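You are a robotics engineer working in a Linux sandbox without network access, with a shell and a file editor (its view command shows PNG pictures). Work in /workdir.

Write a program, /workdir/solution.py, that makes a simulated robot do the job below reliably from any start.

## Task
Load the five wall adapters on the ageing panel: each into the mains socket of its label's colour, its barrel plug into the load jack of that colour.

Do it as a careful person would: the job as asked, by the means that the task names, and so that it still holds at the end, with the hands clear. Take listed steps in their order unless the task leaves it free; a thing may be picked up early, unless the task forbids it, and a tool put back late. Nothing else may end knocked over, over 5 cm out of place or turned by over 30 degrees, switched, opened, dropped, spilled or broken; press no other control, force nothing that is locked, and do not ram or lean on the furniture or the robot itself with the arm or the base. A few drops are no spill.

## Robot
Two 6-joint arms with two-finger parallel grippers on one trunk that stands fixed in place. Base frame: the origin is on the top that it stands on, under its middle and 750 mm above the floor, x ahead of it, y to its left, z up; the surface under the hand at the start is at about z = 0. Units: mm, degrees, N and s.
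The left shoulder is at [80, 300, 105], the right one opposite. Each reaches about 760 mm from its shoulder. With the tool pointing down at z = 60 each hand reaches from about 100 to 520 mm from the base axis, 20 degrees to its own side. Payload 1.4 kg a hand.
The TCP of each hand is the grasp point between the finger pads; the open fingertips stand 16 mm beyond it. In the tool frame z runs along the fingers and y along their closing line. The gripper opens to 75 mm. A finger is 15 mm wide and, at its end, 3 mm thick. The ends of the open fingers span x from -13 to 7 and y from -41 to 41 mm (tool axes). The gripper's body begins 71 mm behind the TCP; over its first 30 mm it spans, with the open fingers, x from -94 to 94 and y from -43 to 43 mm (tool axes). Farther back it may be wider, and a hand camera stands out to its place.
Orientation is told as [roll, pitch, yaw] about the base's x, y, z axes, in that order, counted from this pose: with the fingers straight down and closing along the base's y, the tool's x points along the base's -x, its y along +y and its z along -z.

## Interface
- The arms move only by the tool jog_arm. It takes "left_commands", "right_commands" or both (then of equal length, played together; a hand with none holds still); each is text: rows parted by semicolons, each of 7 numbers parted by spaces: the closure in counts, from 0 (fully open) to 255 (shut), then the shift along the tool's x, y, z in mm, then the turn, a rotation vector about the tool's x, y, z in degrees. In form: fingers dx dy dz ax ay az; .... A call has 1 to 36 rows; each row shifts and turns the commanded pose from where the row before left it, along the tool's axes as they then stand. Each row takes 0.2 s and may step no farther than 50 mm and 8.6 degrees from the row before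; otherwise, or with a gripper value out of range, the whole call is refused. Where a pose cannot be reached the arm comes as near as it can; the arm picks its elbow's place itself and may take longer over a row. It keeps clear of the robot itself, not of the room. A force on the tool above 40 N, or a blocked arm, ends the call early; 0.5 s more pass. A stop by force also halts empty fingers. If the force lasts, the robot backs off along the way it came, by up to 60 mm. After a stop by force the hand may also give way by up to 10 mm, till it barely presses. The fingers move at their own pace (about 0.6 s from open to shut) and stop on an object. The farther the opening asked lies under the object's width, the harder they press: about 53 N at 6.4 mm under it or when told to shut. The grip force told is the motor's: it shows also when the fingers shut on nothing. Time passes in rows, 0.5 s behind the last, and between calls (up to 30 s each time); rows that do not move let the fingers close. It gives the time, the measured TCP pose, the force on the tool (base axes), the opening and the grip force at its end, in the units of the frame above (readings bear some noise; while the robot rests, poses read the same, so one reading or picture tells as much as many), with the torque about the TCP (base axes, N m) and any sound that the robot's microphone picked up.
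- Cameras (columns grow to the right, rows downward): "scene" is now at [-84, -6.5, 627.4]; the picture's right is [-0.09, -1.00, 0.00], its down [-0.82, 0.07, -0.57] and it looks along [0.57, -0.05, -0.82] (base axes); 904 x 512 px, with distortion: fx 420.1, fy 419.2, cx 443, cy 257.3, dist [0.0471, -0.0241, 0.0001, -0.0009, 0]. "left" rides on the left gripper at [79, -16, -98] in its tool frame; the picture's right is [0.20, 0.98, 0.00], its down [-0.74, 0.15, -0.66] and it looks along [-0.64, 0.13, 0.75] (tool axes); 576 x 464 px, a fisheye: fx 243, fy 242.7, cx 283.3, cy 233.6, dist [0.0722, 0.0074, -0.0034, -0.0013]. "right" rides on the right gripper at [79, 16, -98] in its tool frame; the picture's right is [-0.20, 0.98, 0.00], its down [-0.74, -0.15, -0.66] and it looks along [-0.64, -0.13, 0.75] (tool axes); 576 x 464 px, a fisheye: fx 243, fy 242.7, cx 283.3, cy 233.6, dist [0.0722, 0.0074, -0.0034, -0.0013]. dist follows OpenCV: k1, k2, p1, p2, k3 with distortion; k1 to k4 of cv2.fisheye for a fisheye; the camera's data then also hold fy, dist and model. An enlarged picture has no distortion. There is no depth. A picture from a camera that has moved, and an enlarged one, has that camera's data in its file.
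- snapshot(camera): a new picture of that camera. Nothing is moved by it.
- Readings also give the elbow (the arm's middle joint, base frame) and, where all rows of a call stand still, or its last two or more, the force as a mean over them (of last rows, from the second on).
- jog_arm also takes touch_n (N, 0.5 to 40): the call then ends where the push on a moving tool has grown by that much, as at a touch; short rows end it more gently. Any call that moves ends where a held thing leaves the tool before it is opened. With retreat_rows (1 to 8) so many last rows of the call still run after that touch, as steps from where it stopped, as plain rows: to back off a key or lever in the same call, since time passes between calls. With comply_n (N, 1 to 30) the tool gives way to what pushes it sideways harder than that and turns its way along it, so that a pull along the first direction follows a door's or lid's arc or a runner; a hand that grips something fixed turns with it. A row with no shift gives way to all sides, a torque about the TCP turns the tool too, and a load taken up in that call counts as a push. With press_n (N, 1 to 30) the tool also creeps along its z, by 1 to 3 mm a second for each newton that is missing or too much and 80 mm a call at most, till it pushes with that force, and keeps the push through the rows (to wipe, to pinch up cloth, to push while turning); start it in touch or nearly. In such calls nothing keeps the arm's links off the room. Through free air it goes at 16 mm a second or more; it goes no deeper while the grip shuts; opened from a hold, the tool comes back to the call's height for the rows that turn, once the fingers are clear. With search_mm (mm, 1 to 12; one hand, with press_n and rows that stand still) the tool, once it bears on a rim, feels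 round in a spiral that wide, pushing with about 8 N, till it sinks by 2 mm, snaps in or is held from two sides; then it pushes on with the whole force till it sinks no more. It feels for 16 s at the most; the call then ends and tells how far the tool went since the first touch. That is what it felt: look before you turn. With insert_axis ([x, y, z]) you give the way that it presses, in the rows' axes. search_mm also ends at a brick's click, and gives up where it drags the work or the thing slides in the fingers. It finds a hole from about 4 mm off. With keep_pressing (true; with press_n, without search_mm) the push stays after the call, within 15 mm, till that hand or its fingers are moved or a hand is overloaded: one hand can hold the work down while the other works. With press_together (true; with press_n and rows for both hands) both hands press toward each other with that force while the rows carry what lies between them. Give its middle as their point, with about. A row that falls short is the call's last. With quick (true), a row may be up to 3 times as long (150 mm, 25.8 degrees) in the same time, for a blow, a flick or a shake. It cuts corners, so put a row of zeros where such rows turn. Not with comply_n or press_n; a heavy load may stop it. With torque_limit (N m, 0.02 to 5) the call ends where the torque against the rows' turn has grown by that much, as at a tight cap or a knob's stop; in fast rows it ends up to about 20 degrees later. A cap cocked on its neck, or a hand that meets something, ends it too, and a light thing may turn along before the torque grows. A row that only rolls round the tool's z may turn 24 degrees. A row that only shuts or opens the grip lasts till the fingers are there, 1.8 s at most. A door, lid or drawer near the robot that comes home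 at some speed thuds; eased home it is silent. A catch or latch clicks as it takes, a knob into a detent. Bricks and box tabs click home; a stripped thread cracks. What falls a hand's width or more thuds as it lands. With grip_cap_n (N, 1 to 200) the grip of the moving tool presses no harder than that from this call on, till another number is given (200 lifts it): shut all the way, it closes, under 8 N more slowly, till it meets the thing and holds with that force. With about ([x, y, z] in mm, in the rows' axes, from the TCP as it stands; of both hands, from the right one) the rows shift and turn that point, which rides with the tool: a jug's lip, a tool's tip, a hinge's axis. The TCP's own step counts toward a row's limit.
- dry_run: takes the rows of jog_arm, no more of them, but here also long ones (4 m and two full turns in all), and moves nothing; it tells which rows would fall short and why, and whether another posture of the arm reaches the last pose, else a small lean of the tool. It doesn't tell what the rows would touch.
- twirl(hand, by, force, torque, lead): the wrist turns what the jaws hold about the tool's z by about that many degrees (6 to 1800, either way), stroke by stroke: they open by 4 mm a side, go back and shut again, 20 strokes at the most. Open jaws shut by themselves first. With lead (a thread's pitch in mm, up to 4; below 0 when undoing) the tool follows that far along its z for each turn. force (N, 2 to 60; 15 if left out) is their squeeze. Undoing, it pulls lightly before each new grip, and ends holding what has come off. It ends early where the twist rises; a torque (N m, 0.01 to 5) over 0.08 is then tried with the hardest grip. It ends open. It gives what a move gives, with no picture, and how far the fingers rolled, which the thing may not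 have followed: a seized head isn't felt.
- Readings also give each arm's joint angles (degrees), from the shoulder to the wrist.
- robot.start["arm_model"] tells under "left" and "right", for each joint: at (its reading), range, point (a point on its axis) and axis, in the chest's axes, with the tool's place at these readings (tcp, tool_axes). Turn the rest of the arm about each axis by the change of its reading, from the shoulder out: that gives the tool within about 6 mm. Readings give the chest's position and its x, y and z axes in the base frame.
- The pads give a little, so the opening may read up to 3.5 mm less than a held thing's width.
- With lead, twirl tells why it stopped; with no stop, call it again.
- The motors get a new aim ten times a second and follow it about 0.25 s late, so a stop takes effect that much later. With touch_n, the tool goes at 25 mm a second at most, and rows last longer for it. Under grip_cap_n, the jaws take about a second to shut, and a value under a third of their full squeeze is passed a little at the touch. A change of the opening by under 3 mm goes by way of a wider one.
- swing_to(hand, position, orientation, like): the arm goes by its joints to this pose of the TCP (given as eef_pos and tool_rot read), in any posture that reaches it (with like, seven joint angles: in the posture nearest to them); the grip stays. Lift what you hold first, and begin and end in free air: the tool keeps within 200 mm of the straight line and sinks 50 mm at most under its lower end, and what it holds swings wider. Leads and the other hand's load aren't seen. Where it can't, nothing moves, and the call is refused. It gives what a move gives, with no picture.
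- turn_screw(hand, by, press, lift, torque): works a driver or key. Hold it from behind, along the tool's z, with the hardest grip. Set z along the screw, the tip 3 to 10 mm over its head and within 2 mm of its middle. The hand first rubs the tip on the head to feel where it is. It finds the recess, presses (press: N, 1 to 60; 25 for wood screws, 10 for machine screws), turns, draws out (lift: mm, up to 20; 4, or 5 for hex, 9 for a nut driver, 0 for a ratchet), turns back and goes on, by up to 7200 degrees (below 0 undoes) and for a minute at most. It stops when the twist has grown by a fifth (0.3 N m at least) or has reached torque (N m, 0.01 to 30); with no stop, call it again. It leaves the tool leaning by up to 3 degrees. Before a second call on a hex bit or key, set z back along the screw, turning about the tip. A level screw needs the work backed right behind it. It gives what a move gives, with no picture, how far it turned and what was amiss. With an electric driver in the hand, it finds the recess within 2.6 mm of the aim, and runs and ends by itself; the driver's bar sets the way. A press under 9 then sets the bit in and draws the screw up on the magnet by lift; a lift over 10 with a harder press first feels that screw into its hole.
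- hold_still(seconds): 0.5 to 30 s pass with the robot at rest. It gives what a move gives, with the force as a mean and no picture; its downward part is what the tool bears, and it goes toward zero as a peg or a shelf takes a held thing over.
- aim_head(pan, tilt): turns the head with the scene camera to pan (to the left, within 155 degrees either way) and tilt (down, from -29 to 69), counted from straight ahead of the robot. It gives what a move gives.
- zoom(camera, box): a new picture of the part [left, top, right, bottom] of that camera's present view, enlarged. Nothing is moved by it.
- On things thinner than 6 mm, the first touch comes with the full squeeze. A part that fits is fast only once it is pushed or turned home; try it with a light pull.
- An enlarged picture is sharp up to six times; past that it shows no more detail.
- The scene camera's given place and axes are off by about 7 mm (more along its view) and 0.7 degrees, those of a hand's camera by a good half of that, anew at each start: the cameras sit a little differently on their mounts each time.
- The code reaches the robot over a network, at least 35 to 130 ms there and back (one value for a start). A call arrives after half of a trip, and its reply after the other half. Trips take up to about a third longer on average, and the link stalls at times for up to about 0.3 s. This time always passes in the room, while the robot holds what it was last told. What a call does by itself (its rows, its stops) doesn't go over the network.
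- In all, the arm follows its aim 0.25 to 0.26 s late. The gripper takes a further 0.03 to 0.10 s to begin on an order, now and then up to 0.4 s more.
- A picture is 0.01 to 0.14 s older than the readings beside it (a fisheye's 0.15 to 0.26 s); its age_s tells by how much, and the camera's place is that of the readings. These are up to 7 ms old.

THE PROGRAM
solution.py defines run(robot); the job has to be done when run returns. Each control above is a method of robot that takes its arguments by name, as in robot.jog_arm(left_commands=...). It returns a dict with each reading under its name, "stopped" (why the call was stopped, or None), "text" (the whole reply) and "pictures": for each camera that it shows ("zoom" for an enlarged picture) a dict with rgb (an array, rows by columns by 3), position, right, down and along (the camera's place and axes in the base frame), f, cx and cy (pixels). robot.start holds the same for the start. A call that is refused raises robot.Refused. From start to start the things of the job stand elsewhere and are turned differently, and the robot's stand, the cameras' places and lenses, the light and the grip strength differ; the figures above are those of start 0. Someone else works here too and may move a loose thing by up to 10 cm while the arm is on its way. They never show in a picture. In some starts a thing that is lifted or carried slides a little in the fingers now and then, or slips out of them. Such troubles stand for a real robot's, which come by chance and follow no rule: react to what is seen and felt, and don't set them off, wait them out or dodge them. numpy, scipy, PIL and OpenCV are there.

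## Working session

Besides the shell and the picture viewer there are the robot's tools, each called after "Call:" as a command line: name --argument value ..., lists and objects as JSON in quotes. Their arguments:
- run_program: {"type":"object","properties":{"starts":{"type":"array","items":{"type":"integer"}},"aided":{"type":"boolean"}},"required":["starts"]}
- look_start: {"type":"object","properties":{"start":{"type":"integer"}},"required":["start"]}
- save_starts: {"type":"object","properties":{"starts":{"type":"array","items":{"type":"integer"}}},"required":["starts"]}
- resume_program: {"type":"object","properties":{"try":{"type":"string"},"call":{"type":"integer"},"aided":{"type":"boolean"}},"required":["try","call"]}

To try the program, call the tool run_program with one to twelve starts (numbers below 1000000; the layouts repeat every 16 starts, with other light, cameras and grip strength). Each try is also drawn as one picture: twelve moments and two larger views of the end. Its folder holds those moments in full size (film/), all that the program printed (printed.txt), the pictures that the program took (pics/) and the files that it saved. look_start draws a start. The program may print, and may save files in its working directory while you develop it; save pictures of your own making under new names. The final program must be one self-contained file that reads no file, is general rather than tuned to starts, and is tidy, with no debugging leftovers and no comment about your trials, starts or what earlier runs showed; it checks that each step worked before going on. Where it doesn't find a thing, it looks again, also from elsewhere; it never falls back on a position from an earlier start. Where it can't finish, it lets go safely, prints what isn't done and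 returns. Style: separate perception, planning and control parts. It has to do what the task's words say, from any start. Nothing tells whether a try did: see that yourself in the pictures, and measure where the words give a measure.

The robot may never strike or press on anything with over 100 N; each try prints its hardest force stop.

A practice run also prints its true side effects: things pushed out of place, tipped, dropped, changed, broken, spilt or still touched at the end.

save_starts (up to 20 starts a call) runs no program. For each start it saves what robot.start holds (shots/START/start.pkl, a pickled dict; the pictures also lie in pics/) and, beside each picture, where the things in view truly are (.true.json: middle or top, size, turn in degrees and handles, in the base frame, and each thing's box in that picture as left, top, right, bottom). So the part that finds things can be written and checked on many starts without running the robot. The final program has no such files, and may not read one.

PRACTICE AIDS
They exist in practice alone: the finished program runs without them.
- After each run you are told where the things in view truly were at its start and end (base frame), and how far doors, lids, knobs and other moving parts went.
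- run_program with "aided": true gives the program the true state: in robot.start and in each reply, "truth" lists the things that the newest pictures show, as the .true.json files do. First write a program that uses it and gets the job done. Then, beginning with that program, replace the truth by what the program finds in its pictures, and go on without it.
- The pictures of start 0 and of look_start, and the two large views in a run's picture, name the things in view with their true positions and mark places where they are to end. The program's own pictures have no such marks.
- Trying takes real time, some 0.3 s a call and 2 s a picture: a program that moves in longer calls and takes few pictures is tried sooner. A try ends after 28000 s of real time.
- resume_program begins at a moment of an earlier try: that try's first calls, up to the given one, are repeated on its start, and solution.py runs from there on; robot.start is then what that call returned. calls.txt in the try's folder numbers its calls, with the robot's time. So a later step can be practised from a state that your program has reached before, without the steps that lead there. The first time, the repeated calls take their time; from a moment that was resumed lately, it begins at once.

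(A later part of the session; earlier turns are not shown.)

```bash
cd /workdir/work; cat src/h_job.py; cat src/g_skills.py
```

```text
# ==================================================================================================
# The job
# ==================================================================================================

MOST_STEPS = 45


class Job:
    def __init__(self, robot):
        self.robot = robot
        self.scene = SceneCamera(robot)
        self.arms = []
        self.poses = {}         # where each part was last seen
        self.seen_close = {}    # what a hand's camera made of a part: its pose, or None if it wasn't found
        self.seated = set()
        self.history = []

    def work(self):
        self.get_ready()
        for _ in range(MOST_STEPS):
            self.take_stock()
            move = self.next_move() or (self.inspect() and self.next_move())
            if not move:
                return
            self.attempt(move)

    def get_ready(self):
        if not any(self.scene.aim(pan, tilt) for pan, tilt in ((0, 56), (12, 48), (-12, 62))):
            raise Setback("the panel isn't to be seen")
        self.arms = [Worker(self.robot, side, self.scene.bench_from_base) for side in ("left", "right")]
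        for arm in self.arms:
            arm.calibrate()
            arm.park()

    def note(self, part, pose):
        """Takes down what a hand's camera has seen of a part."""
        self.seen_close[part] = pose
        self.seated.discard(part)
        self.poses.pop(part, None)
        if is_home(part, pose):
            self.seated.add(part)
        if pose is not None:
            self.poses[part] = pose

    def take_stock(self):
        """Finds all parts: from above, and those that don't show there with a hand's camera."""
        before = self.poses
        known = {part: pose for part, pose in self.seen_close.items() if pose is not None}
        self.poses = {**known, **self.scene.survey(known, [bulk for arm in self.arms for bulk in arm.bulk()])}
        trace("MISSING", [str(part) for part in PARTS if part not in self.poses])
        for part in PARTS:
            if part not in self.poses and part not in self.seen_close:
                self.search(part, before.get(part, self.poses.get(part.partner, part.seat)))

    def search(self, part, near):
        """Looks for a part with the hands' cameras: first at this pose, then ever further from it."""
        trace("NOTE search", str(part), near[:2, 3])
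        spots = sorted(lattice((-90, -210), np.arange(-330, 331, 165)), key=lambda spot: norm(spot - near[:2, 3]))
        pose = None
        for spot in (near[:2, 3], *spots):
            arm, idle = self.arms if spot[1] > 0 else self.arms[::-1]
            with contextlib.suppress(Setback):
                idle.park()
                if arm.look_over(spot):
                    if norm(spot - part.seat[:2, 3]) < 115:
                        pose = arm.see_socket(part)
                    if pose is None:
                        pose = arm.find(part, without(self.poses, part), spot, 85)
            if pose is not None:
                break
        trace("NOTE found", None if pose is None else (pose[:3, 3], angles_of(pose)))
        self.note(part, pose)
        arm.park()

    def inspect(self):
        """Checks that the loaded parts are still home; tells whether any has come loose."""
        doubtful = [part for part in self.seated if not self.scene.shows_home(part)]
        for part in doubtful:
            self.search(part, part.seat)
        return not self.seated.issuperset(doubtful)

    def planner(self):
        return Planner(self.poses, self.seated, self.arms, self.history)

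    def next_move(self):
        """The next move. A part is passed over only after a close look has shown how it truly lies."""
        planner = self.planner()
        for even_if_crowded, part in itertools.product((False, True), planner.loading_order()):
            if move := planner.move_for(part, even_if_crowded):
                return move
            if part not in self.seen_close:
                self.search(part, self.poses[part])
                return self.next_move()
        return None

    def attempt(self, move):
        """Carries a move out, unless a look from close by shows the part elsewhere than planned for."""
        part, arm, planned = move.part, move.arm, self.poses[move.part]
        trace("MOVE", str(part), arm.side, planned[:2, 3].round(), angles_of(planned)[2].round(), "->", move.goal[:2, 3].round(), angles_of(move.goal)[2].round(), "grip", move.grip.tilt, move.grip.slide, move.grip.gap, move.grip.turn, move.grip.rise, "*" * move.among_leads)
        try:
            for brusher, path in list(self.planner().strokes(part)):
                trace("NOTE brush", path[1][:3, 3].round(), path[2][:3, 3].round())
                with contextlib.suppress(Setback):
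                    brusher.brush(path)
                brusher.park()
            pose, looked_before = arm.approach(move, planned, without(self.poses, part)), part in self.seen_close
            self.note(part, pose)
            if pose is None:
                trace("NOTE not there")
                move.failed = True
                self.search(part, planned)
            elif not move.suits(planned, pose, without(self.poses, part)):
                trace("NOTE elsewhere", pose[:3, 3], angles_of(pose))
                move.failed = looked_before
            elif part not in self.seated:
                self.carry_out(move)
        except Exception as setback:  # whatever it was, the hand has to come free
            trace("NOTE" if not isinstance(setback, Setback) else "exc", __import__("traceback").format_exc()[-400:] * (not isinstance(setback, Setback)))
            print(f"Setback: {setback}.")
            move.failed = True
            self.recover(move)
        if move.failed or move.done:
            self.history.append(move)
        arm.park()

    def carry_out(self, move):
        part, arm, others = move.part, move.arm, without(self.poses, move.part)
        self.seen_close = {other: pose for other, pose in self.seen_close.items()
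                           if other in self.seated or (other.colour != part.colour and pose is not None)}
        arm.pick_up(move, self.poses[part])
        if move.into_socket:
            arm.plug_in(part, others)
        else:
            arm.put_down(part, move.goal, others)
        arm.let_go(move.grip.opening)
        self.poses[part], move.done = move.goal, True
        if move.into_socket:
            arm.look()
            if (pose := arm.see_socket(part)) is not None:
                self.note(part, pose)
            if part not in self.seated:
                raise Setback(f"the {part} hasn't stayed home")

    def recover(self, move):
        """Frees the hand after a setback. What it still holds goes below its socket, or back where it lay."""
        part, arm = move.part, move.arm
        if arm.holds(part):
            place, self.poses[part] = self.poses[part], arm.load
            if norm(arm.load[:3, 3] - part.seat[:3, 3]) < 45:
                place = next(self.planner().resting_places(part, {}), place)
            for _ in range(3):
                with contextlib.suppress(Setback):
                    if arm.holds(part):
                        arm.back_off(part)
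                        arm.put_down(part, place, without(self.poses, part))
                    break
        if arm.held is not None:
            self.poses[part] = arm.load
        arm.let_go(move.grip.opening)


def run(robot):
    job = Job(robot)
    try:
        job.work()
    except (Setback, robot.Refused) as trouble:
        print(f"Stopped: {trouble}.")
        for arm in job.arms:
            with contextlib.suppress(robot.Refused):
                arm.let_go(min(arm.width + 16, FULL_OPENING))
                arm.park()
    undone = [str(part) for part in PARTS if part not in job.seated]
    print(f"Not plugged in: {', '.join(undone)}." if undone else "All five adapters and their plugs are home.")
# ==================================================================================================
# Control: picking up, plugging in and putting down
# ==================================================================================================

STANDOFF = 4.0  # from the contacts to the panel while they are lined up
AIMS = [(0, 0), (0, 0), (0, 3), (0, -3), (2.5, 0), (-2.5, 0)]  # tried in turn, as y and z from the socket


class Worker(Arm):
    """An arm with the skills of the job."""

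    held = None  # the pose of the part that it holds, in tool axes

    @property
    def load(self):
        """The held part's pose on the bench."""
        return self.hand @ self.held

    def pose_for(self, x, y, z, tilt, yaw=0):
        """A hand pose, with y and yaw counted toward this arm's own side."""
        return pose_at([x, self.outward * y, z], 0, -tilt, self.outward * yaw) @ FINGERS_DOWN

    def park(self):
        """Rises, and goes to where it is clear of the work and out of the scene camera's way."""
        rest = self.chain.chest @ self.pose_for(320, 375, 110, 15)
        for _ in range(3):
            with contextlib.suppress(Setback):
                if norm(twist_between(self.hand, rest)) > 25:
                    self.move(shifted(self.hand, max(0, 105 - self.hand[2, 3]) * Z), rest, pace=35)
        self.anchor()

    def calibrate(self):
        """Looks at the panel from several sides, to learn the arm's flaws and where its fingers are."""
        self.anchor()
        self.set_opening(FULL_OPENING)
        self.look()
        views = [self.view]
        for vantage in ((-70, 200, 125, 35, 0), (-130, 200, 140, 15, -25), (-130, 60, 130, 35, 15),
                        (-70, 0, 125, 30, -10), (-80, 120, 115, 25, -35), (-110, 140, 150, 20, 10),
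                        (-60, 260, 120, 25, -15), (-150, 20, 110, 25, -20)):
            with contextlib.suppress(Setback):
                self.move(self.pose_for(*vantage))
                self.look()
                views.append(self.view)
            if len(self.sightings) >= 6 and (mount := locate_fingers(views, self.mount, self.width)) is not None:
                self.mount = mount
                self.learn()
                return
        raise Setback(f"the {self.side} camera doesn't make out the panel and its own fingers")

    def find(self, part, known, middle, reach, expected=None):
        """The exact pose of a part that lies within reach of a point under the camera, or None."""
        picture = self.close_up(lattice(*np.column_stack([middle - reach, middle + reach]), [0, 26]))
        detected = detect_parts([self.view, picture], [part], known, middle - reach - 35, middle + reach + 35)
        for rough in (detected.get(part), expected):
            if rough is not None:
                pose = pose_on_bench(self.close_up(body_corners(part.kind, rough, 8)), part, rough)
                if pose is not None:
                    return pose
        return None

    def look_over(self, spot):
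        """Looks down on a point of the bench; tells whether the arm gets there."""
        for tilt in (25, 5, -15):
            hand = pose_at([min(spot[0], -65), spot[1], 115], pitch=-tilt) @ FINGERS_DOWN
            if self.leeway(hand) > 5 and self.can_follow([hand]):
                self.move(hand)
                self.look()
                return True
        return False

    def brush(self, path):
        self.set_opening(1)
        self.move(shifted(path[0], 20 * Z), path[0])
        self.look()
        self.move(*path[1:], pace=12)

    def approach(self, move, pose, others):
        """Goes over the part and gives its exact pose, or None if it isn't there."""
        self.opening = move.grip.opening
        lookout = shifted(level(pose) @ move.grip.hand, LOOKOUT * Z)
        self.move(shifted(lookout, 20 * Z), lookout)
        self.look()
        if has_entered(move.part, pose):
            return self.see_socket(move.part)
        return self.find(move.part, others, pose[:2, 3], 55, pose)

    def follow(self, part, pose):
        """Looks anew at a part that lies at about this pose."""
        from_hand = inv(self.hand) @ pose
        self.look()
        guess = self.hand @ from_hand
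        pose = pose_near(self.close_up(body_corners(part.kind, guess, 8)), part, guess)
        if pose is None:
            raise Setback(f"the {part} doesn't show where it lay")
        return pose

    def pick_up(self, move, pose):
        part, grip = move.part, move.grip

        def above(height):
            return shifted(level(pose) @ grip.hand, height * Z)

        hover = part.kind.half_height - part.kind.pinch[2] + (4 if move.among_leads else 10)
        if move.among_leads:  # fingers that come down shut and open just over the part brush leads aside
            self.set_opening(1)
        self.move(above(LOOKOUT), above(hover + 6))
        for height, tolerance in ((hover, (4, 2.5, 4)), (0, (3, 2.5, 2.2))):
            for _ in range(4):
                self.settle(above(height))
                self.set_opening(grip.opening)
                pose = self.follow(part, pose)
                miss = twist_between(shifted(level(pose), height * Z), self.hand @ inv(grip.hand))
                trace("miss", miss)
                if np.all(abs(miss[:3]) < tolerance):
                    break
            else:
                raise Setback(f"the fingers don't get round the {part}")
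        self.set_opening(0)
        trace("width", self.width)
        if not -3 < self.width - 2 * part.kind.half_width < (1 if move.into_socket else 4):
            raise Setback(f"the fingers didn't shut cleanly on the {part}")
        offset = twist_between(self.hand @ inv(grip.hand), pose) * [1, 0, 1, 0, 1, 0]  # the pads centre it
        self.held = inv(grip.hand) @ from_twist(offset)
        if move.into_socket:
            self.track(part)

    def holds(self, part):
        return self.held is not None and self.width > 2 * part.kind.half_width - 5

    def track(self, part):
        """Looks at the held part and gives its pose."""
        if not self.holds(part):
            raise Setback(f"the {part} has slipped out of the fingers")
        self.look()
        corners = raised(body_corners(part.kind, self.load, 8), (0, -part.kind.half_height / 2))
        pose = pose_in_fingers(self.close_up(corners), part, self.load)
        if pose is None:
            raise Setback(f"the {part} has turned in the fingers")
        self.held = inv(self.hand) @ pose
        return pose

    def check_grip(self, part, others):
        """Makes sure that the fingers still hold enough of the part, and can take it all the way home."""
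        overlap = part.kind.half_height - carry_points(inv(self.held), FINGER_CORNER)[2]
        at_home = carry_points(part.seat @ inv(self.held), hand_points(2 * part.kind.half_width))
        if overlap < 0.55 * part.kind.half_height or Obstacles(others).clearance(at_home) < 0.5:
            raise Setback(f"the {part} has slid too far in the fingers")

    def carry(self, part, end, others):
        for pose in route(part, self.load, end, others):
            if norm(twist_between(self.load, pose)) > 4:
                self.move(pose @ inv(self.held), pace=14)

    def line_up(self, part, goal, others):
        tip = pose_at(part.kind.tip * X)
        for _ in range(4):
            self.check_grip(part, others)
            self.settle(goal @ inv(self.held))
            miss = twist_between(goal @ tip, self.track(part) @ tip)
            trace("tip", miss)
            if norm(miss[1:3]) < 1.3:
                return

    def press_home(self, part):
        """Pushes ever harder till the contacts snap home; tells whether they did."""
        snapped, hand = False, shifted(self.hand, gap(part, self.load) * X)
        for force in part.kind.pushes:
            self.thrust(hand, force * X)
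            if self.heard_snap:
                snapped = True
                self.thrust(hand, 0.75 * force * X)  # the snap comes a little before the end of the way
            self.track(part)
            trace("GAP", round(gap(part, self.load), 2), force, snapped, twist_between(part.seat, self.load))
            if gap(part, self.load) < (MOST_GAP if snapped else MOST_GAP / 2):
                return True
            hand = part.seat @ inv(self.held)  # which straightens a part that has jammed askew
        return snapped

    def plug_in(self, part, others):
        start = shifted(part.seat, -(part.kind.depth + STANDOFF) * X)
        if not has_entered(part, self.load):
            self.carry(part, shifted(start, -8 * X), others)
            self.track(part)
        for aim in AIMS:
            if not has_entered(part, self.load):
                self.line_up(part, shifted(start, [0, *aim]), others)
                self.settle(shifted(start, [STANDOFF + 6, *aim]) @ inv(self.held), force=3 * X)
                self.track(part)
                trace("GAP", round(gap(part, self.load), 2))
            if has_entered(part, self.load) and self.press_home(part):
                return
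            self.back_off(part)
            if gap(part, self.track(part)) < 2 * MOST_GAP:  # what withstands that pull is fast already
                return
        raise Setback(f"the {part} doesn't go into its socket")

    def back_off(self, part):
        """Draws the held part straight back till its contacts are clear of the panel."""
        depth = part.kind.depth - gap(part, self.load)
        if depth > 3:
            self.thrust(shifted(self.hand, -depth * X), -part.kind.pushes[0] / 4 * X)
        if depth > -STANDOFF:
            self.move(shifted(self.hand, -2 * STANDOFF * X))

    def put_down(self, part, place, others):
        self.carry(part, shifted(place, 8 * Z), others)
        with contextlib.suppress(Setback):
            self.track(part)
        self.settle(place @ inv(self.held), force=-1.0 * Z)

    def let_go(self, opening):
        """Eases any strain, opens the fingers and lifts them away."""
        self.held = None
        with contextlib.suppress(Setback):
            if abs(self.joints - self.aim()).max() > 1.5:
                self.move(self.hand)
        with contextlib.suppress(Setback):
            self.set_opening(opening)
        self.sag = np.clip(self.sag, -0.3, 0.3)
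        with contextlib.suppress(Setback):
            self.move(shifted(self.hand, [-2, 0, 25]), shifted(self.hand, [-4, 0, 50]), pace=12)

    def see_socket(self, part):
        return pose_in_socket(self.close_up(body_corners(part.kind, part.seat, 12)), part)
```

```bash
cd /workdir/work; cat src/e_plan.py; cat src/d_scene.py
```

```text
# ==================================================================================================
# Planning: room for the hand
# ==================================================================================================

FINGERS_DOWN = np.diag([-1.0, 1.0, -1.0, 1.0])  # the tool's axes at roll, pitch and yaw 0
LOOKOUT = 75.0                                  # how far above a grip the hand first looks at a part
CARRYING_HEIGHT = 100.0                         # at which a part's lead, too, clears the other parts
LEAD_OVERSHOOT = 55.0                           # a part goes this much too far to draw its lead into line
PANEL_BOXES = [(pose_at([45, 0, PANEL_HEIGHT / 2]), [45, PANEL_HALF_LENGTH, PANEL_HEIGHT / 2]),
               (pose_at([60, 0, PANEL_HEIGHT + 10]), [25, PANEL_HALF_LENGTH, 10])]


class Obstacles:
    """The panel and some parts, as boxes."""

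    def __init__(self, poses):
        boxes = list(PANEL_BOXES)
        for part, pose in poses.items():
            kind = part.kind
            for start, end, *halves in ((kind.rear, kind.face, kind.half_width, kind.half_height),
                                        (kind.face, kind.tip, 0.65 * kind.half_width, 3),
                                        (kind.tail - 15, kind.rear, 3.5, 3.5)):
                boxes.append((pose @ pose_at((start + end) / 2 * X), [(end - start) / 2, *halves]))
        self.to_box = inv(np.array([pose for pose, _ in boxes]))
        self.halves = np.array([halves for _, halves in boxes])

    def clearance(self, points):
        local = points @ self.to_box[:, :3, :3].transpose(0, 2, 1) + self.to_box[:, None, :3, 3]
        return (abs(local) - self.halves[:, None]).max(-1).min()


@functools.cache
def hand_points(opening):
    """Points on the fingers, the gripper's body and the camera, in tool axes."""
    points = [lattice([-45, 0, 45], np.linspace(-45, 45, 5), [-71]),
              lattice([70, 94], np.linspace(-38, 38, 5), [-80, -110])]
    for z in np.arange(15.5, -60, -5):
        front, back, thickness = (np.interp(z, [-60, -22, -12, 15.5], course) for course in
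                                  ([-38, -30, -23, -4], [22, 10, 7, 7], [18, 9, 6.5, 2.5]))
        sides = np.outer([1, -1], [opening / 2, opening / 2 + thickness]).ravel()
        points.append(lattice(np.linspace(front, back, 5), sides, [z]))
    return np.vstack(points)


def raised(points, heights):
    return np.vstack([points + height * Z for height in heights])


@dataclass(frozen=True)
class Grip:
    kind: Kind
    tilt: float
    slide: float = 0.0  # along the part, from the usual place
    gap: float = 8.0    # from the part to each open finger
    turn: float = 0.0   # 180 takes it from the front
    rise: float = 0.0   # above the usual place

    def hand(self):
        """The hand's pose in the part's frame."""
        middle = pose_at((self.kind.pinch[0] + 5 + self.slide) * X, yaw=self.turn)
        corner = middle @ pose_at([-5, 0, self.kind.pinch[2] + self.rise], pitch=-self.tilt)
        return corner @ FINGERS_DOWN @ pose_at(-FINGER_CORNER)

    @property
    def plain(self):
        """The usual grip with the hand turned as in this one."""
        return Grip(self.kind, self.tilt, turn=self.turn)

    @property
    def opening(self):
        return 2 * (self.kind.half_width + self.gap)

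    @property
    def oddness(self):
        lean = self.tilt - self.kind.tilt
        return max(lean / 5, -lean / 10) + abs(self.slide) / 10 + (8 - self.gap) / 3 + self.turn / 90 + self.rise / 3

    def likeness(self, other):
        return (self.tilt == other.tilt) / 2 + (self.slide == other.slide) + (self.gap == other.gap)

    def room(self, pose, obstacles):
        """How near the open hand comes to anything while it descends on a part at this pose."""
        points = carry_points(pose @ self.hand, hand_points(self.opening))
        return obstacles.clearance(raised(points, (0, 8, 18, 30, 45)))


@functools.cache
def grips_for(kind):
    tilts = kind.tilt + np.array([5, 0, -5, -10, -20, -30, -40])
    slides, rises = ((0, -12, 10, 22), (0, 7)) if kind is ADAPTER else ((0, -3, 8), (0,))
    return [Grip(kind, *choice) for choice in lattice(tilts, slides, (8, 4), (0, 180), rises)]


def level(pose):
    """The pose by which a part is gripped: as if it lay level, unless its nose points steeply down."""
    _, pitch, yaw = angles_of(pose)
    return pose_at(pose[:3, 3], 0, max(0, pitch - 8), yaw)


def route(part, start, end, others):
    """The poses through which a part is carried: out from under things, up, across and down."""
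    kind, obstacles = part.kind, Obstacles(others)
    top = lattice(np.linspace(kind.tail, kind.tip, 14), np.linspace(-1, 1, 7) * kind.half_width, [kind.half_height])
    column = raised(carry_points(start, top), np.arange(8, 50, 6))
    back = next((b for b in range(0, 100, 10) if obstacles.clearance(column - b * X) > 3), 0)
    ys = [start[1, 3], end[1, 3]]
    passes_adapter = kind is PLUG and part.partner in others and ys[0] > others[part.partner][1, 3] > ys[1]
    if passes_adapter or (kind is ADAPTER and ys[0] > ys[1] + SOCKET_PITCH):
        ys.insert(1, ys[1] - LEAD_OVERSHOOT)
    passed = any(abs(pose[1, 3] - np.clip(pose[1, 3], min(ys), max(ys))) < (30 if pose[2, 3] > 30 else 10)
                 for pose in others.values())
    height = CARRYING_HEIGHT if passed else max(start[2, 3] + 20, end[2, 3] + 5, 45)
    nearest = -kind.tip - 12
    across = min(start[0, 3] - back, nearest - (60 if passed else 0))
    yaws = [angles_of(start)[2]] + 2 * [angles_of(end)[2]]
    return [shifted(start, [-back, 0, 2]), shifted(start, [-back, 0, 20]),
            *(pose_at([across, y, height], yaw=yaw) for y, yaw in zip(ys, yaws)),
            pose_at([min(end[0, 3], nearest), ys[-1], height], yaw=yaws[-1]), end]


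# ==================================================================================================
# Planning: what is moved next, where to, and by which arm
#
# A loaded field's lead hangs out over the bench in a loop. Fingers that work under such a loop
# catch it, so a field is loaded only once the other sets are out of its lane.
# ==================================================================================================

LANE_HALF_WIDTH, LANE_LENGTH = 45.0, 215.0
FINGER_ROOM = 22.0
LEAD_SPAN = 190.0   # how far a lead's two ends can be set apart without pulling at each other
PAIR_SPACING = 56.0  # from an adapter to the plug that is laid beside it
PLUGGING_LEEWAY = 25.0  # an arm with less than this is too far stretched to aim well
MOST_SHIFTS, MOST_FAILURES = 4, 8  # for one part


@dataclass
class Move:
    part: Part
    arm: "Worker"
    grip: Grip
    goal: np.ndarray
    among_leads: bool
    done: bool = False
    failed: bool = False

    @property
    def into_socket(self):
        return np.allclose(self.goal, self.part.seat)

    def suits(self, planned, found, others):
        """Whether it still works for a part that is found at a pose other than the one planned for."""
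        change = twist_between(level(planned), level(found))
        return norm(change[:3]) < 15 and norm(change[3:]) < 25 and self.grip.room(level(found), Obstacles(others)) > 1


def lane(colour):
    """The y round which a loaded field's lead hangs."""
    return np.mean([Part(colour, kind).seat[1, 3] for kind in (ADAPTER, PLUG)])


def intrusion(colour, part, pose, margin=0.0):
    """How far a part at this pose, with a margin beside it, lies within that field's lane."""
    aside = LANE_HALF_WIDTH + margin + part.kind.half_width - abs(pose[1, 3] - lane(colour))
    return max(0.0, min(aside, pose[0, 3] + part.kind.tip + LANE_LENGTH))


def crowds(colour, part, pose, spare=0.0):
    """Whether a part lies in another field's lane, or so little beyond it that its lead would tow it in."""
    beyond = (pose[1, 3] - lane(colour)) * (lane(colour) - lane(part.colour)) > 0
    margin = np.interp(pose[0, 3], [-130, -90], [12, 45]) if beyond else 0
    return colour != part.colour and intrusion(colour, part, pose, margin + spare) > 0


def lying(part, x, y, yaw=0.0):
    return pose_at([x, y, part.kind.half_height], yaw=yaw)


def room_at(part, place, poses):
    """How near a part that is laid at this place, or the hand that lays it there, comes to anything."""
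    kind, obstacles = part.kind, Obstacles(without(poses, part))
    outline = lattice(np.linspace(kind.tail - 20, kind.tip, 16), np.linspace(-1, 1, 5) * kind.half_width, [-2])
    return min(Grip(kind, kind.tilt).room(place, obstacles), obstacles.clearance(carry_points(place, outline)))


class Planner:
    """Chooses the next move from where the parts lie now and from how the earlier moves went."""

    def __init__(self, poses, seated, arms, history):
        self.poses, self.seated, self.arms, self.history = poses, seated, arms, history
        self.loose = without(poses, *seated)
        self.loaded = {part.colour for part in seated}

    def failures(self, part):
        return [move for move in self.history if move.part == part and move.failed]

    def move_for(self, part, even_if_crowded):
        """The next move toward getting this part home, or None."""
        if part.kind is ADAPTER and not has_entered(part, self.poses[part]):
            in_lane = [other for other, pose in self.loose.items() if crowds(part.colour, other, pose)]
            for other in sorted(in_lane, key=lambda other: abs(self.poses[other][1, 3] - lane(other.colour))):
                if move := self.set_aside(other):
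                    return move
            if not even_if_crowded and any(intrusion(part.colour, other, self.poses[other]) > 12 for other in in_lane):
                return None
            if part.partner in self.loose and (move := self.prepare(part.partner)):
                return move
        options = [lambda: self.workable(part, [part.seat]), lambda: self.shift(part, self.resting_places(part, {}))]
        last_moves = [move for move in self.history if move.part == part][-2:]
        if sum(move.failed and move.into_socket for move in last_moves) == 2:  # it may lie better elsewhere
            options.reverse()
        return options[0]() or options[1]() or self.make_room(part)

    def strokes(self, part):
        """Arms and hand paths that brush other fields' loops off a plug, lest it be threaded through them."""
        pose, obstacles = self.poses[part], Obstacles(self.poses)
        margin = 2 * FINGER_ROOM if self.failures(part) else 5
        for colour in self.loaded - {part.colour}:
            if part.kind is PLUG and not has_entered(part, pose) and intrusion(colour, part, pose, margin):
                ys = lane(colour) + np.sign(lane(colour) - lane(part.colour)) * np.linspace(-65, 100, 12)
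                paths = ([pose_at([x, y, 3], pitch=-15) @ FINGERS_DOWN @ pose_at(-FINGER_CORNER) for y in ys]
                         for x in (-125, -115, -105, -140))
                free = ([shifted(hands[0], LOOKOUT * Z), hands[0], hands[-1], shifted(hands[-1], LOOKOUT * Z)]
                        for hands in paths
                        if all(obstacles.clearance(carry_points(hand, hand_points(0))) > 3 for hand in hands))
                arms = self.arms if lane(colour) > 0 else self.arms[::-1]
                yield from itertools.islice(((arm, path) for path in free for arm in arms if arm.can_follow(path)), 1)

    def prepare(self, plug):
        """The move that a plug needs before its adapter is loaded, or None.

        An adapter that is carried past its plug twists the lead, and one loaded over it shuts it in.
        """
        pose, loaded = self.poses[plug], {plug.partner: plug.partner.seat}
        if pose[1, 3] > plug.partner.seat[1, 3] or Grip(PLUG, PLUG.tilt).room(level(pose), Obstacles(loaded)) < 3:
            return self.shift(plug, self.resting_places(plug, loaded))
        return None

    def make_room(self, part):
        """A move that takes away a loose part which leaves the fingers no room at this one, or None."""
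        grip, pose = Grip(part.kind, part.kind.tilt), level(self.poses[part])
        for other, other_pose in without(self.loose, part).items():
            if grip.room(pose, Obstacles({other: other_pose})) < min(2, grip.room(pose, Obstacles({}))):
                away = (place for place in self.resting_places(other, {}) if grip.room(pose, Obstacles({other: place})) > 8)
                if move := self.shift(other, away):
                    return move
        return None

    def loading_order(self):
        """The loose parts in the order in which loaded fields are least in the way of the parts to come."""
        def hindrance(first, later):
            covered = sum(ramp(intrusion(first, part, pose, 4 * FINGER_ROOM), 0, 5 * FINGER_ROOM) ** 4
                          for part, pose in self.loose.items() if part.colour == later)
            room_beyond = first in (COLOURS[0], COLOURS[-1])
            return covered * (1 if room_beyond else 5) + 10 * is_spread(later) * (not is_spread(first))

        def is_spread(colour):
            ys = [pose[1, 3] for part, pose in self.loose.items() if part.colour == colour]
            return np.ptp(ys) > 1.5 * SOCKET_PITCH

        waiting = [colour for colour in COLOURS if Part(colour, ADAPTER) in self.loose]
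        costs = {pair: hindrance(*pair) for pair in itertools.permutations(waiting, 2)}
        order = min(itertools.permutations(waiting),
                    key=lambda colours: sum(costs[pair] for pair in itertools.combinations(colours, 2)))
        begun = [colour for colour in COLOURS if colour not in waiting]
        parts = [Part(colour, kind) for colour in (*begun, *order) for kind in (ADAPTER, PLUG)]
        due = [part for part in parts if part in self.loose and (part.kind is ADAPTER or part.partner in self.seated)]
        return sorted(due, key=lambda part: len(self.failures(part)) >= MOST_FAILURES / 2)

    def set_aside(self, part):
        """A move that takes a part out of the other fields' lanes; a partner that lies in its way goes first."""
        y, partner = self.poses[part][1, 3], self.loose.get(part.partner)
        for place in itertools.islice(self.waiting_places(part), 3):
            way = np.sign(place[1, 3] - y) if abs(place[1, 3] - y) > 15 else np.sign(y)
            limit = way * place[1, 3] + PAIR_SPACING
            if partner is not None and way * y < way * partner[1, 3] < limit - 10:
                beyond = self.waiting_places(part.partner, lambda y: way * y >= limit)
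                move = self.shift(part.partner, itertools.islice(beyond, 3))
            else:
                move = self.shift(part, [place])
            if move:
                return move
        return None

    def waiting_places(self, part, allowed=lambda y: True):
        """Places in no other field's lane, free but for the part's partner, the nearest first."""
        start = self.poses[part][:2, 3]
        places = [lying(part, x, y) for x, y in lattice((-135, -115, -95), np.arange(-400, 386, 5))
                  if allowed(y) and norm([x, y] - start) < LEAD_SPAN]
        for place in sorted(places, key=lambda place: abs(place[1, 3] - start[1]) + place[0, 3]):
            if (not any(crowds(colour, part, place, 12) for colour in COLOURS)
                    and room_at(part, place, without(self.poses, part.partner)) > 8 and self.can_load_from(part, place)):
                yield place

    def can_load_from(self, part, place):
        hand = Grip(part.kind, part.kind.tilt - 5).hand
        return any(arm.leeway(place @ hand) > 8 and arm.leeway(part.seat @ hand) > PLUGGING_LEEWAY - 6
                   and arm.can_follow([shifted(place @ hand, LOOKOUT * Z), shifted(place @ hand, -15 * X)])
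                   for arm in self.arms)

    def resting_places(self, part, coming):
        """Places from which the part can well be loaded, free also of the coming poses, the best first."""
        poses = {**self.poses, **coming}
        start, partner = poses[part], poses.get(part.partner, poses[part])

        def cost(place):
            covered = sum(ramp(intrusion(colour, part, place, FINGER_ROOM), 0, 30) * (3 if colour in self.loaded else 1)
                          for colour in COLOURS if colour != part.colour)
            way = norm(place[:2, 3] - start[:2, 3]) / 200 + norm(place[:2, 3] - part.seat[:2, 3]) / 200
            return covered + way + abs(angles_of(place)[2]) / 60

        spots = lattice(np.arange(-100, -221, -30), np.arange(-360, 361, 20), (0, 35, -35, 80, -80))
        places = sorted((lying(part, *spot) for spot in spots if norm(spot[:2] - partner[:2, 3]) < LEAD_SPAN), key=cost)
        if part.kind is PLUG and is_home(part.partner, partner):
            before_jack = lattice(part.seat[1, 3] + [0, 10, -10], (-120, -100))
            places = [lying(part, x, y, -20) for y, x in before_jack] + places
        free = (place for place in places if norm(twist_between(start, place)) > 25
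                and min(room_at(part, place, poses), room_at(part, place, self.poses)) > 8)
        return (place for place in itertools.islice(free, 50) if self.can_load_from(part, place))

    def shift(self, part, places):
        shifts = sum(move.part == part and move.done and not move.into_socket for move in self.history)
        return self.workable(part, places) if shifts < MOST_SHIFTS else None

    def workable(self, part, goals):
        """The move to the first of these goals for which there is a grip and an arm, or None."""
        start, others, failures = level(self.poses[part]), without(self.poses, part), self.failures(part)
        if len(failures) >= MOST_FAILURES:
            return None
        obstacles = Obstacles(others)
        costs = {grip: grip.oddness + 4 * ramp(room, 8, 0) + sum(grip.likeness(old.grip) for old in failures)
                 for grip in grips_for(part.kind) if (room := grip.room(start, obstacles)) > 1.5}
        among_leads = any(intrusion(colour, part, start, FINGER_ROOM) for colour in self.loaded)

        def leeways(pose, stances):
            """The joints' leeway at this pose, for those pairs of an arm and a plain grip that can work there."""
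            least = PLUGGING_LEEWAY if is_home(part, pose) else 5
            return {(arm, plain): spare for arm, plain in stances if (spare := arm.leeway(pose @ plain.hand)) > least}

        @functools.cache
        def can_take(arm, plain):
            hand = start @ plain.hand
            return arm.can_follow([shifted(hand, LOOKOUT * Z), hand, shifted(hand, -12 * X)])

        at_start = leeways(start, {(arm, grip.plain) for arm in self.arms for grip in costs})
        for goal in goals if at_start else ():
            at_goal = leeways(goal, at_start)
            rated = {(arm, grip): cost + 3 * ramp(min(at_start[arm, grip.plain], at_goal[arm, grip.plain]), 40, 0)
                     for grip, cost in costs.items() for arm in self.arms if (arm, grip.plain) in at_goal}
            choices = ((arm, grip) for arm, grip in sorted(rated, key=rated.get)
                       if grip.room(goal, obstacles) > 2 and grip.room(goal, Obstacles({})) > 5 and can_take(arm, grip.plain))
            for arm, grip in itertools.islice(choices, 8):
                if arm.can_follow([pose @ grip.hand for pose in route(part, start, goal, others)]):
                    return Move(part, arm, grip, goal, among_leads)
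        return None


class SceneCamera:
    """The camera on the head: it finds the panel, and gives the overview of the bench."""

    def __init__(self, robot):
        self.robot = robot
        self.balance = white_balance(robot.start["pictures"]["scene"]["rgb"])
        self.view = self.strips = self.bench_from_base = None

    def aim(self, pan, tilt):
        """Turns the head and looks for the panel; tells whether it is there."""
        self.robot.aim_head(pan=pan, tilt=tilt)
        self.robot.hold_still(seconds=0.5)
        picture = Picture(self.robot.snapshot(camera="scene")["pictures"]["scene"], self.balance)
        camera = search_scene_camera(picture)
        if camera is not None:
            self.view = picture.seen_from(camera)
            camera = locate_camera(self.close_ups([0, 40], [-290, 0, 290], PANEL_HEIGHT), camera, (10, 1), (4, 2, 1))
        if camera is None:
            return False
        self.view.pose = camera
        panel, eye = picture.pose @ inv(camera), picture.pose[:3, 3]
        on_bench = eye + (panel[:3, 3] - eye) * eye[2] / (eye[2] - panel[2, 3])
        self.bench_from_base = inv(pose_at(on_bench, yaw=angles_of(panel)[2]))
        return True

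    def close_ups(self, xs, ys, height):
        """Enlarged pictures of the strips of bench between these ys."""
        boxes = [self.view.box_around(lattice(xs, [a - 10, b + 10], [0, height]), 60) for a, b in zip(ys, ys[1:])]
        replies = [self.robot.zoom(camera="scene", box=box) for box in boxes if box]
        return [Picture(reply["pictures"]["zoom"], self.balance).seen_from(self.view.pose) for reply in replies]

    def survey(self, known, clutter):
        """Rough poses of those parts, other than the known ones, that it sees lying on the bench."""
        self.strips = self.close_ups([BENCH_LOW[0] + 30, 10], np.linspace(BENCH_LOW[1], BENCH_HIGH[1], 4), 60)
        trace("@", "survey", self.view.pose, self.balance, known, clutter)
        parts = [part for part in PARTS if part not in known]
        return detect_parts(self.strips, parts, known, BENCH_LOW, BENCH_HIGH, clutter)

    def shows_home(self, part):
        """Whether the last survey shows the part pushed home."""
        picture = min(self.strips, key=lambda strip: norm(strip.project(part.seat[:3, 3]) - strip.size / 2))
        return is_home(part, pose_in_socket(picture, part))
```

```bash
cd /workdir/work; cat src/f_control.py; cat src/a_geometry.py
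```

```text
# ==================================================================================================
# Control: an arm's kinematics, and their calibration from what its camera sees
# ==================================================================================================

JOINTS = [0, 1, 3, 4, 5, 6]  # the readings' third joint doesn't exist


class Chain:
    """An arm's joints. flaws holds a small twist for each joint's mounting, and one for the tool."""

    def __init__(self, model, chest):
        self.at = np.array(model["at"])[JOINTS]
        self.limits = np.array(model["range"])[JOINTS]
        self.axes = np.array(model["axis"])[JOINTS]
        self.links = np.diff(np.vstack([np.array(model["point"])[JOINTS], model["tcp"]]), axis=0, prepend=0)
        self.tool = np.eye(4)
        self.tool[:3, :3] = Rotation.from_matrix(np.transpose(model["tool_axes"])).as_matrix()
        self.chest = chest
        self.set_flaws(np.zeros((7, 6)))

    def set_flaws(self, flaws):
        self.flaws = flaws
        self.mountings = [shifted(from_twist(flaw), link) for flaw, link in zip(flaws, self.links)]

    def frames(self, joints):
        """The frame at each joint, before it turns, and that at the TCP."""
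        frames = [self.chest @ self.mountings[0]]
        for axis, angle, mounting in zip(self.axes, joints - self.at, self.mountings[1:]):
            frames.append(frames[-1] @ from_twist(np.concatenate([np.zeros(3), angle * axis])) @ mounting)
        return np.array(frames)

    def hand(self, joints):
        return self.frames(joints)[-1] @ self.tool

    def jacobian(self, joints):
        """The hand's twist, in its own axes, for one degree of each joint."""
        frames = self.frames(joints)
        hand = frames[-1] @ self.tool
        axes = (frames[:-1, :3, :3] @ self.axes[..., None])[..., 0]
        shifts = np.radians(np.cross(axes, hand[:3, 3] - frames[:-1, :3, 3]))
        return np.hstack([shifts @ hand[:3, :3], axes @ hand[:3, :3]]).T

    def solve(self, hand, joints):
        """The joint angles, near the given ones, that bring the hand as near to this pose as can be."""
        for _ in range(25):
            miss = twist_between(self.hand(joints), hand)
            if norm(miss) < 0.01:
                break
            slopes = self.jacobian(joints)
            step = np.linalg.solve(slopes.T @ slopes + 1e-4 * np.eye(6), slopes.T @ miss)
            joints = joints + step * min(1.0, 20 / abs(step).max())
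        return joints

    def leeway(self, hand):
        """By how many degrees the joints stay clear of their ends at this pose; below 0 out of reach."""
        joints = self.solve(hand, self.at)
        if norm(twist_between(self.hand(joints), hand)) > 1:
            return -90.0
        stretched_elbow = 25
        return min((joints - self.limits[:, 0]).min(), (self.limits[:, 1] - joints).min(),
                   joints[2] - stretched_elbow)

    def calibrate(self, sightings):
        """Finds the flaws that best explain pairs of joint readings and seen hand poses."""
        spread = np.tile([0.5, 0.5, 0.5, 0.3, 0.3, 0.3], (7, 1))
        spread[:6, 3:] += 2.5 * abs(self.axes)
        spread[0, :3], spread[6, 3:] = (12, 12, 3), 1.0
        noise = np.array([0.8, 0.8, 0.8, 0.25, 0.25, 0.25])
        for _ in range(2):
            rows, misses = [np.diag(1 / spread.ravel())], [-(self.flaws / spread).ravel()]
            for joints, seen in sightings:
                frames = self.frames(joints)
                hand = frames[-1] @ self.tool
                local = inv(hand) @ frames
                axes = local[:, :3, :3].transpose(0, 2, 1)
                levers = np.radians(np.cross(local[:, None, :3, 3], axes))
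                slopes = np.block([[axes, np.zeros_like(axes)], [levers, axes]])
                rows.append((slopes.reshape(-1, 6) / noise).T)
                misses.append(twist_between(hand, seen) / noise)
            step = np.linalg.lstsq(np.vstack(rows), np.concatenate(misses), rcond=None)[0]
            self.set_flaws(self.flaws + step.reshape(7, 6))


# ==================================================================================================
# Control: moving an arm and looking with its camera
# ==================================================================================================

FULL_OPENING = 75.0
MOST_ROWS = 36
JOINT_STIFFNESS = np.radians([75e3, 75e3, 75e3, 9.5e3, 9.5e3, 9.5e3])  # N mm a degree
WIGGLE = np.array([0.9, 1.6, 1.9, 1.9, 1.8, 1.6])  # degrees that break each joint's friction
MOST_LAG = 3.5  # degrees by which a joint may trail its aim before the hand counts as caught


class Setback(Exception):
    """A step didn't work; the job takes stock and tries again."""


class Arm:
    def __init__(self, robot, side, bench_from_base):
        self.robot, self.side = robot, side
        self.outward = 1 if side == "left" else -1
        chest = pose_at(robot.start["chest position"])
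        self.nominal = Chain(robot.start["arm_model"][side], chest)
        self.chain = Chain(robot.start["arm_model"][side], bench_from_base @ chest)
        self.read(robot.start)
        self.command = self.reading  # what the motors aim at
        self.adrift = True           # whether that is only roughly known
        self.sag = np.zeros(6)       # how far the joints come to rest from their aim
        self.opening = min(self.width, FULL_OPENING)
        self.balance = white_balance(robot.start["pictures"][side]["rgb"])
        self.view = Picture(robot.start["pictures"][side], self.balance)
        self.mount = inv(self.reading) @ self.view.pose
        self.sightings = []          # joint readings with the camera's seen pose
        self.leftover = np.zeros(6)  # what the calibration doesn't explain of the last sighting

    def read(self, reply):
        def value(name):
            return reply[f"{self.side}_{name}"]

        self.reading = pose_at(value("eef_pos"), *value("tool_rot")) @ FINGERS_DOWN
        self.joints = self.nominal.solve(self.reading, np.array(value("joint angles"))[JOINTS])
        self.width = value("width")
        self.heard_snap = "snap" in reply["text"]

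    def correction(self, joints):
        """The last sighting's leftover, fading with the distance from where it was made."""
        if not self.sightings:
            return np.eye(4)
        return from_twist(self.leftover * np.exp(-(norm(joints - self.sightings[-1][0]) / 40) ** 2))

    @property
    def hand(self):
        return self.chain.hand(self.joints) @ self.correction(self.joints)

    def bulk(self):
        """Sets of corners round its foot and its upper arm."""
        foot, shoulder, elbow = self.chain.frames(self.joints)[:3, :3, 3]
        ring = np.array([pose_at(X, yaw=yaw)[:3, 0] for yaw in range(0, 360, 30)])
        return [np.vstack([foot * (X + Y) + 70 * ring, shoulder + 70 * ring]),
                np.vstack([shoulder + 45 * ring, elbow + 45 * ring])]

    def joints_for(self, hand, near):
        joints = self.chain.solve(hand, near)
        return self.chain.solve(hand @ inv(self.correction(joints)), joints)

    def rows(self, path):
        """The rows of jog_arm that lead the arm through these joint angles, and the command after each."""
        poses = [self.command]
        for joints in path:
            start, end = poses[-1], self.nominal.hand(joints - self.sag)
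            twist = twist_between(start, end)
            count = int(max(norm(twist[:3]) / 45, norm(twist[3:]) / 8)) + 1
            poses += [blend(start, end, k / count) for k in range(1, count + 1)]
        return [self.row(*step) for step in zip(poses, poses[1:])], poses[1:]

    def row(self, start, end):
        closure = round(255 * (1 - self.opening / FULL_OPENING))
        return f"{closure} " + " ".join(f"{v:.4f}" for v in twist_between(start, end))

    def play(self, path):
        rows, poses = self.rows(path)
        for first in range(0, len(rows), MOST_ROWS):
            batch = rows[first:first + MOST_ROWS]
            reply = self.robot.jog_arm(**{f"{self.side}_commands": ";".join(batch)})
            self.read(reply)
            self.command = poses[first + len(batch) - 1]
            if reply["stopped"] or "out of reach" in reply["text"]:
                self.command, self.adrift = self.reading, True
                raise Setback(f"the {self.side} arm was held up: {reply['stopped'] or 'out of reach'}")

    def anchor(self):
        """Makes the motors' aim known again, by setting it outright; the hand must be in free air."""
        if self.adrift:
            aim = self.nominal.hand(self.joints - self.sag)
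            with contextlib.suppress(self.robot.Refused):
                self.read(self.robot.swing_to(hand=self.side, position=aim[:3, 3].tolist(),
                                              orientation=angles_of(aim @ FINGERS_DOWN).tolist(),
                                              like=np.insert(self.joints, 2, 0).tolist()))
                self.command, self.adrift = aim, False
                trace("anchor", twist_between(aim, self.reading))

    def path_through(self, hands, pace):
        """Joint angles along straight lines through the hand poses, one for each pace mm."""
        path, start = [self.joints], self.hand
        for end in hands:
            twist = twist_between(start, end)
            count = int(max(norm(twist[:3]), 4 * norm(twist[3:])) / pace) + 1
            for k in range(1, count + 1):
                path.append(self.joints_for(blend(start, end, k / count), path[-1]))
            start = end
        return path[1:]

    def leeway(self, hand):
        return min(self.chain.leeway(hand), self.chain.leeway(shifted(hand, 50 * Z)))

    def can_follow(self, hands):
        """Whether the arm gets through these hand poses without meeting the robot itself."""
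        poses = [self.command] + [self.nominal.hand(joints) for joints in self.path_through(hands, 150)]
        rows = [self.row(*step) for step in zip(poses, poses[1:])]
        with contextlib.suppress(self.robot.Refused):
            return "fall short" not in self.robot.dry_run(**{f"{self.side}_commands": ";".join(rows)})["text"]
        return False

    def check_free(self):
        if abs(self.joints - self.aim()).max() > MOST_LAG:
            raise Setback(f"the {self.side} hand is caught on something")

    def move(self, *hands, pace=25):
        path = self.path_through(hands, pace)
        self.play(path + path[-1:])
        self.check_free()

    def wiggle(self, joints):
        """A turn of all joints at once that leaves the TCP where it is."""
        shifts = self.nominal.jacobian(joints)[:3]
        still = np.eye(6) - np.linalg.pinv(shifts) @ shifts
        choices = (lattice([1], *[[1, -1]] * 5) * WIGGLE) @ still
        return choices[(abs(choices) / WIGGLE).min(1).argmax()]

    def strain(self, joints, force):
        """How far the soft joints must be aimed past these angles for the hand to push with this force."""
        local = force @ self.chain.hand(joints)[:3, :3]
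        return np.degrees(local @ self.chain.jacobian(joints)[:3]) / JOINT_STIFFNESS

    def aim(self):
        """The joint angles at which the present command would leave a free arm."""
        return self.nominal.solve(self.command, self.joints) + self.sag

    def settle(self, hand, force=None, size=1.0):
        """Goes a short way and comes to rest exactly: a dying wiggle frees the joints of their friction.

        With a force, the hand is expected to meet something there and to push on it that hard.
        """
        start, end = self.aim(), self.joints_for(hand, self.joints)
        wiggle = size * self.wiggle(end)
        if force is not None:
            end = end + self.strain(end, force)
        self.play([start + (end - start) * ramp(k, 0, 3.6) + wiggle * (-1) ** k * ramp(k, 12, 1)
                   for k in range(1, 14)])
        if force is None:
            self.check_free()
            self.sag = np.clip(self.sag + 0.6 * np.clip(self.joints - end, -1, 1), -2.5, 2.5)
            trace("sag", self.sag)

    def thrust(self, hand, force):
        """Pushes toward this pose with a force that swells and fades."""
        start, end = self.aim(), self.joints_for(hand, self.joints)
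        strain = self.strain(end, force)
        with contextlib.suppress(Setback):  # an arm that pushes hard may count as blocked
            self.play([start + (end - start) * ramp(k, -1, 2) + share * strain
                       for k, share in enumerate((0.15, 0.35, 0.55, 0.8, 1, 1, 0.5, 0, 0))])

    def set_opening(self, opening):
        if opening != self.opening:
            self.opening = opening
            self.play([self.aim()] * 3)

    def snapshot(self):
        return Picture(self.robot.snapshot(camera=self.side)["pictures"][self.side], self.balance)

    def look(self):
        """Takes a picture and learns from the panel in it where the hand truly is; tells if it could."""
        self.view = self.snapshot()
        guess = self.hand @ self.mount
        if len(self.sightings) > 3:
            camera = locate_camera([self.view], guess, (3, 1), (6, 3, 1.5, 1))
        else:
            camera = search_hand_camera(self.view, guess)
        self.view.pose = guess if camera is None else camera
        if camera is not None:
            trace("look", self.side, twist_between(self.hand, camera @ inv(self.mount)))
            self.sightings = [old for old in self.sightings if norm(old[0] - self.joints) > 6]
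            self.sightings.append((self.joints, camera))
            self.learn()
        return camera is not None

    def learn(self):
        hands = [(joints, camera @ inv(self.mount)) for joints, camera in self.sightings]
        self.chain.calibrate(hands)
        self.leftover = twist_between(self.chain.hand(hands[-1][0]), hands[-1][1])

    def close_up(self, points):
        """An enlarged picture of these points from where the arm last looked."""
        box = self.view.box_around(points, 90)
        if box is None:
            raise Setback(f"the {self.side} camera doesn't show what it should")
        reply = self.robot.zoom(camera=self.side, box=box)
        trace("@", "zoom", self.view.pose, self.balance)
        return Picture(reply["pictures"]["zoom"], self.balance).seen_from(self.view.pose)


"""Load five wall adapters, and their barrel plugs, on the ageing panel.

The arms' own readings are centimetres off and the holes leave about a millimetre, so everything is
measured against the panel. Poses are 4 x 4 matrices in the bench frame: its origin lies on the
bench under the middle of the panel's face, x runs into the panel, y to the left and z up.
Units are mm, degrees and N.
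"""
import contextlib
import copy
import functools
import itertools
from dataclasses import dataclass

import cv2
import numpy as np
from numpy.linalg import inv, norm
from scipy.spatial.transform import Rotation


# ==================================================================================================
# Geometry
# ==================================================================================================

X, Y, Z = np.eye(3)


def pose_at(position, roll=0.0, pitch=0.0, yaw=0.0):
    pose = np.eye(4)
    pose[:3, :3] = Rotation.from_euler("xyz", [roll, pitch, yaw], degrees=True).as_matrix()
    pose[:3, 3] = position
    return pose


def angles_of(pose):
    return Rotation.from_matrix(pose[:3, :3]).as_euler("xyz", degrees=True)


def from_twist(twist):
    """The pose for a shift and a rotation vector."""
    pose = np.eye(4)
    pose[:3, :3] = cv2.Rodrigues(np.radians(twist[3:]))[0]
    pose[:3, 3] = twist[:3]
    return pose


def twist_between(start, end):
    """The shift and rotation vector that lead from one pose to another, in the first one's axes."""
    step = inv(start) @ end
    return np.r_[step[:3, 3], Rotation.from_matrix(step[:3, :3]).as_rotvec(degrees=True)]


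def blend(start, end, share):
    return start @ from_twist(share * twist_between(start, end))


def shifted(pose, shift):
    pose = pose.copy()
    pose[:3, 3] += shift
    return pose


def carry_points(pose, points):
    return np.asarray(points, float) @ pose[:3, :3].T + pose[:3, 3]


def lattice(*axes):
    return np.array(list(itertools.product(*axes)), float)


def ramp(value, low, high):
    return np.clip((value - low) / (high - low), 0.0, 1.0)


# ==================================================================================================
# The things of the job
# ==================================================================================================

COLOURS = ("red", "yellow", "green", "blue", "white")  # the panel's fields, from left to right
SOCKET_PITCH = 114.0
SOCKET_HEIGHT = 42.0
PRINT_PITCH = 113.25  # the printed fields lie a little closer together than the sockets
PANEL_HEIGHT = 78.0
PANEL_HALF_LENGTH = 295.0
BENCH_LOW, BENCH_HIGH = (-340, -480), (20, 480)  # the stretch of bench in front of the panel


@dataclass(frozen=True)
class Kind:
    """A part's shape. Its frame lies on its axis at the colour mark; x points to the contacts."""
    name: str
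    half_width: float
    half_height: float
    tail: float      # x at which the lead leaves
    rear: float      # x at which the body begins
    face: float      # x of the panel when the part is home
    tip: float       # x of the panel when the contacts just touch it
    socket_y: float  # its socket, from the middle of the field
    pinch: tuple     # where the fingertips' lowest corner goes
    tilt: float      # the hand's lean that keeps the flared fingers off the panel
    pushes: tuple    # the forces that are tried, one after the other, to snap it home
    good_fit: float  # the share of its outline that lies on a picture's edges when nothing is amiss

    @property
    def depth(self):
        """How far its contacts go into the socket."""
        return self.tip - self.face


ADAPTER = Kind("adapter", 18.0, 13.0, -43.0, -31.0, 32.0, 51.0, 22.0, (-6.0, 0.0, -6.0), 25.0, (24, 29, 34), 0.92)
PLUG = Kind("barrel plug", 5.5, 5.5, -19.0, -7.5, 17.3, 26.8, -30.0, (-4.0, 0.0, -4.2), 30.0, (13, 17, 22), 0.72)


@dataclass(frozen=True)
class Part:
    colour: str
    kind: Kind

    def __str__(self):
        return f"{self.colour} {self.kind.name}"

    @property
    def seat(self):
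        """Its pose when it is pushed home."""
        y = (2 - COLOURS.index(self.colour)) * SOCKET_PITCH + self.kind.socket_y
        return pose_at([-self.kind.face, y, SOCKET_HEIGHT])

    @property
    def partner(self):
        """The part at the other end of its lead."""
        return Part(self.colour, PLUG if self.kind is ADAPTER else ADAPTER)


PARTS = [Part(colour, kind) for kind in (ADAPTER, PLUG) for colour in COLOURS]
MOST_GAP = 1.5  # a part that stands out of its socket by no more than this is home


def gap(part, pose):
    return part.seat[0, 3] - pose[0, 3]


def is_home(part, pose):
    return pose is not None and gap(part, pose) < MOST_GAP and norm(pose[:3, 3] - part.seat[:3, 3]) < 5


def has_entered(part, pose):
    tip = carry_points(pose, part.kind.tip * X)
    return gap(part, pose) < part.kind.depth - 1 and norm(tip[1:] - part.seat[1:3, 3]) < 4.5


def body_corners(kind, pose, margin=0.0):
    return carry_points(pose, lattice([kind.rear - margin, kind.face + margin],
                                      np.array([-1, 1]) * (kind.half_width + margin),
                                      [-kind.half_height, kind.half_height]))


def without(poses, *parts):
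    return {other: pose for other, pose in poses.items() if other not in parts}
```

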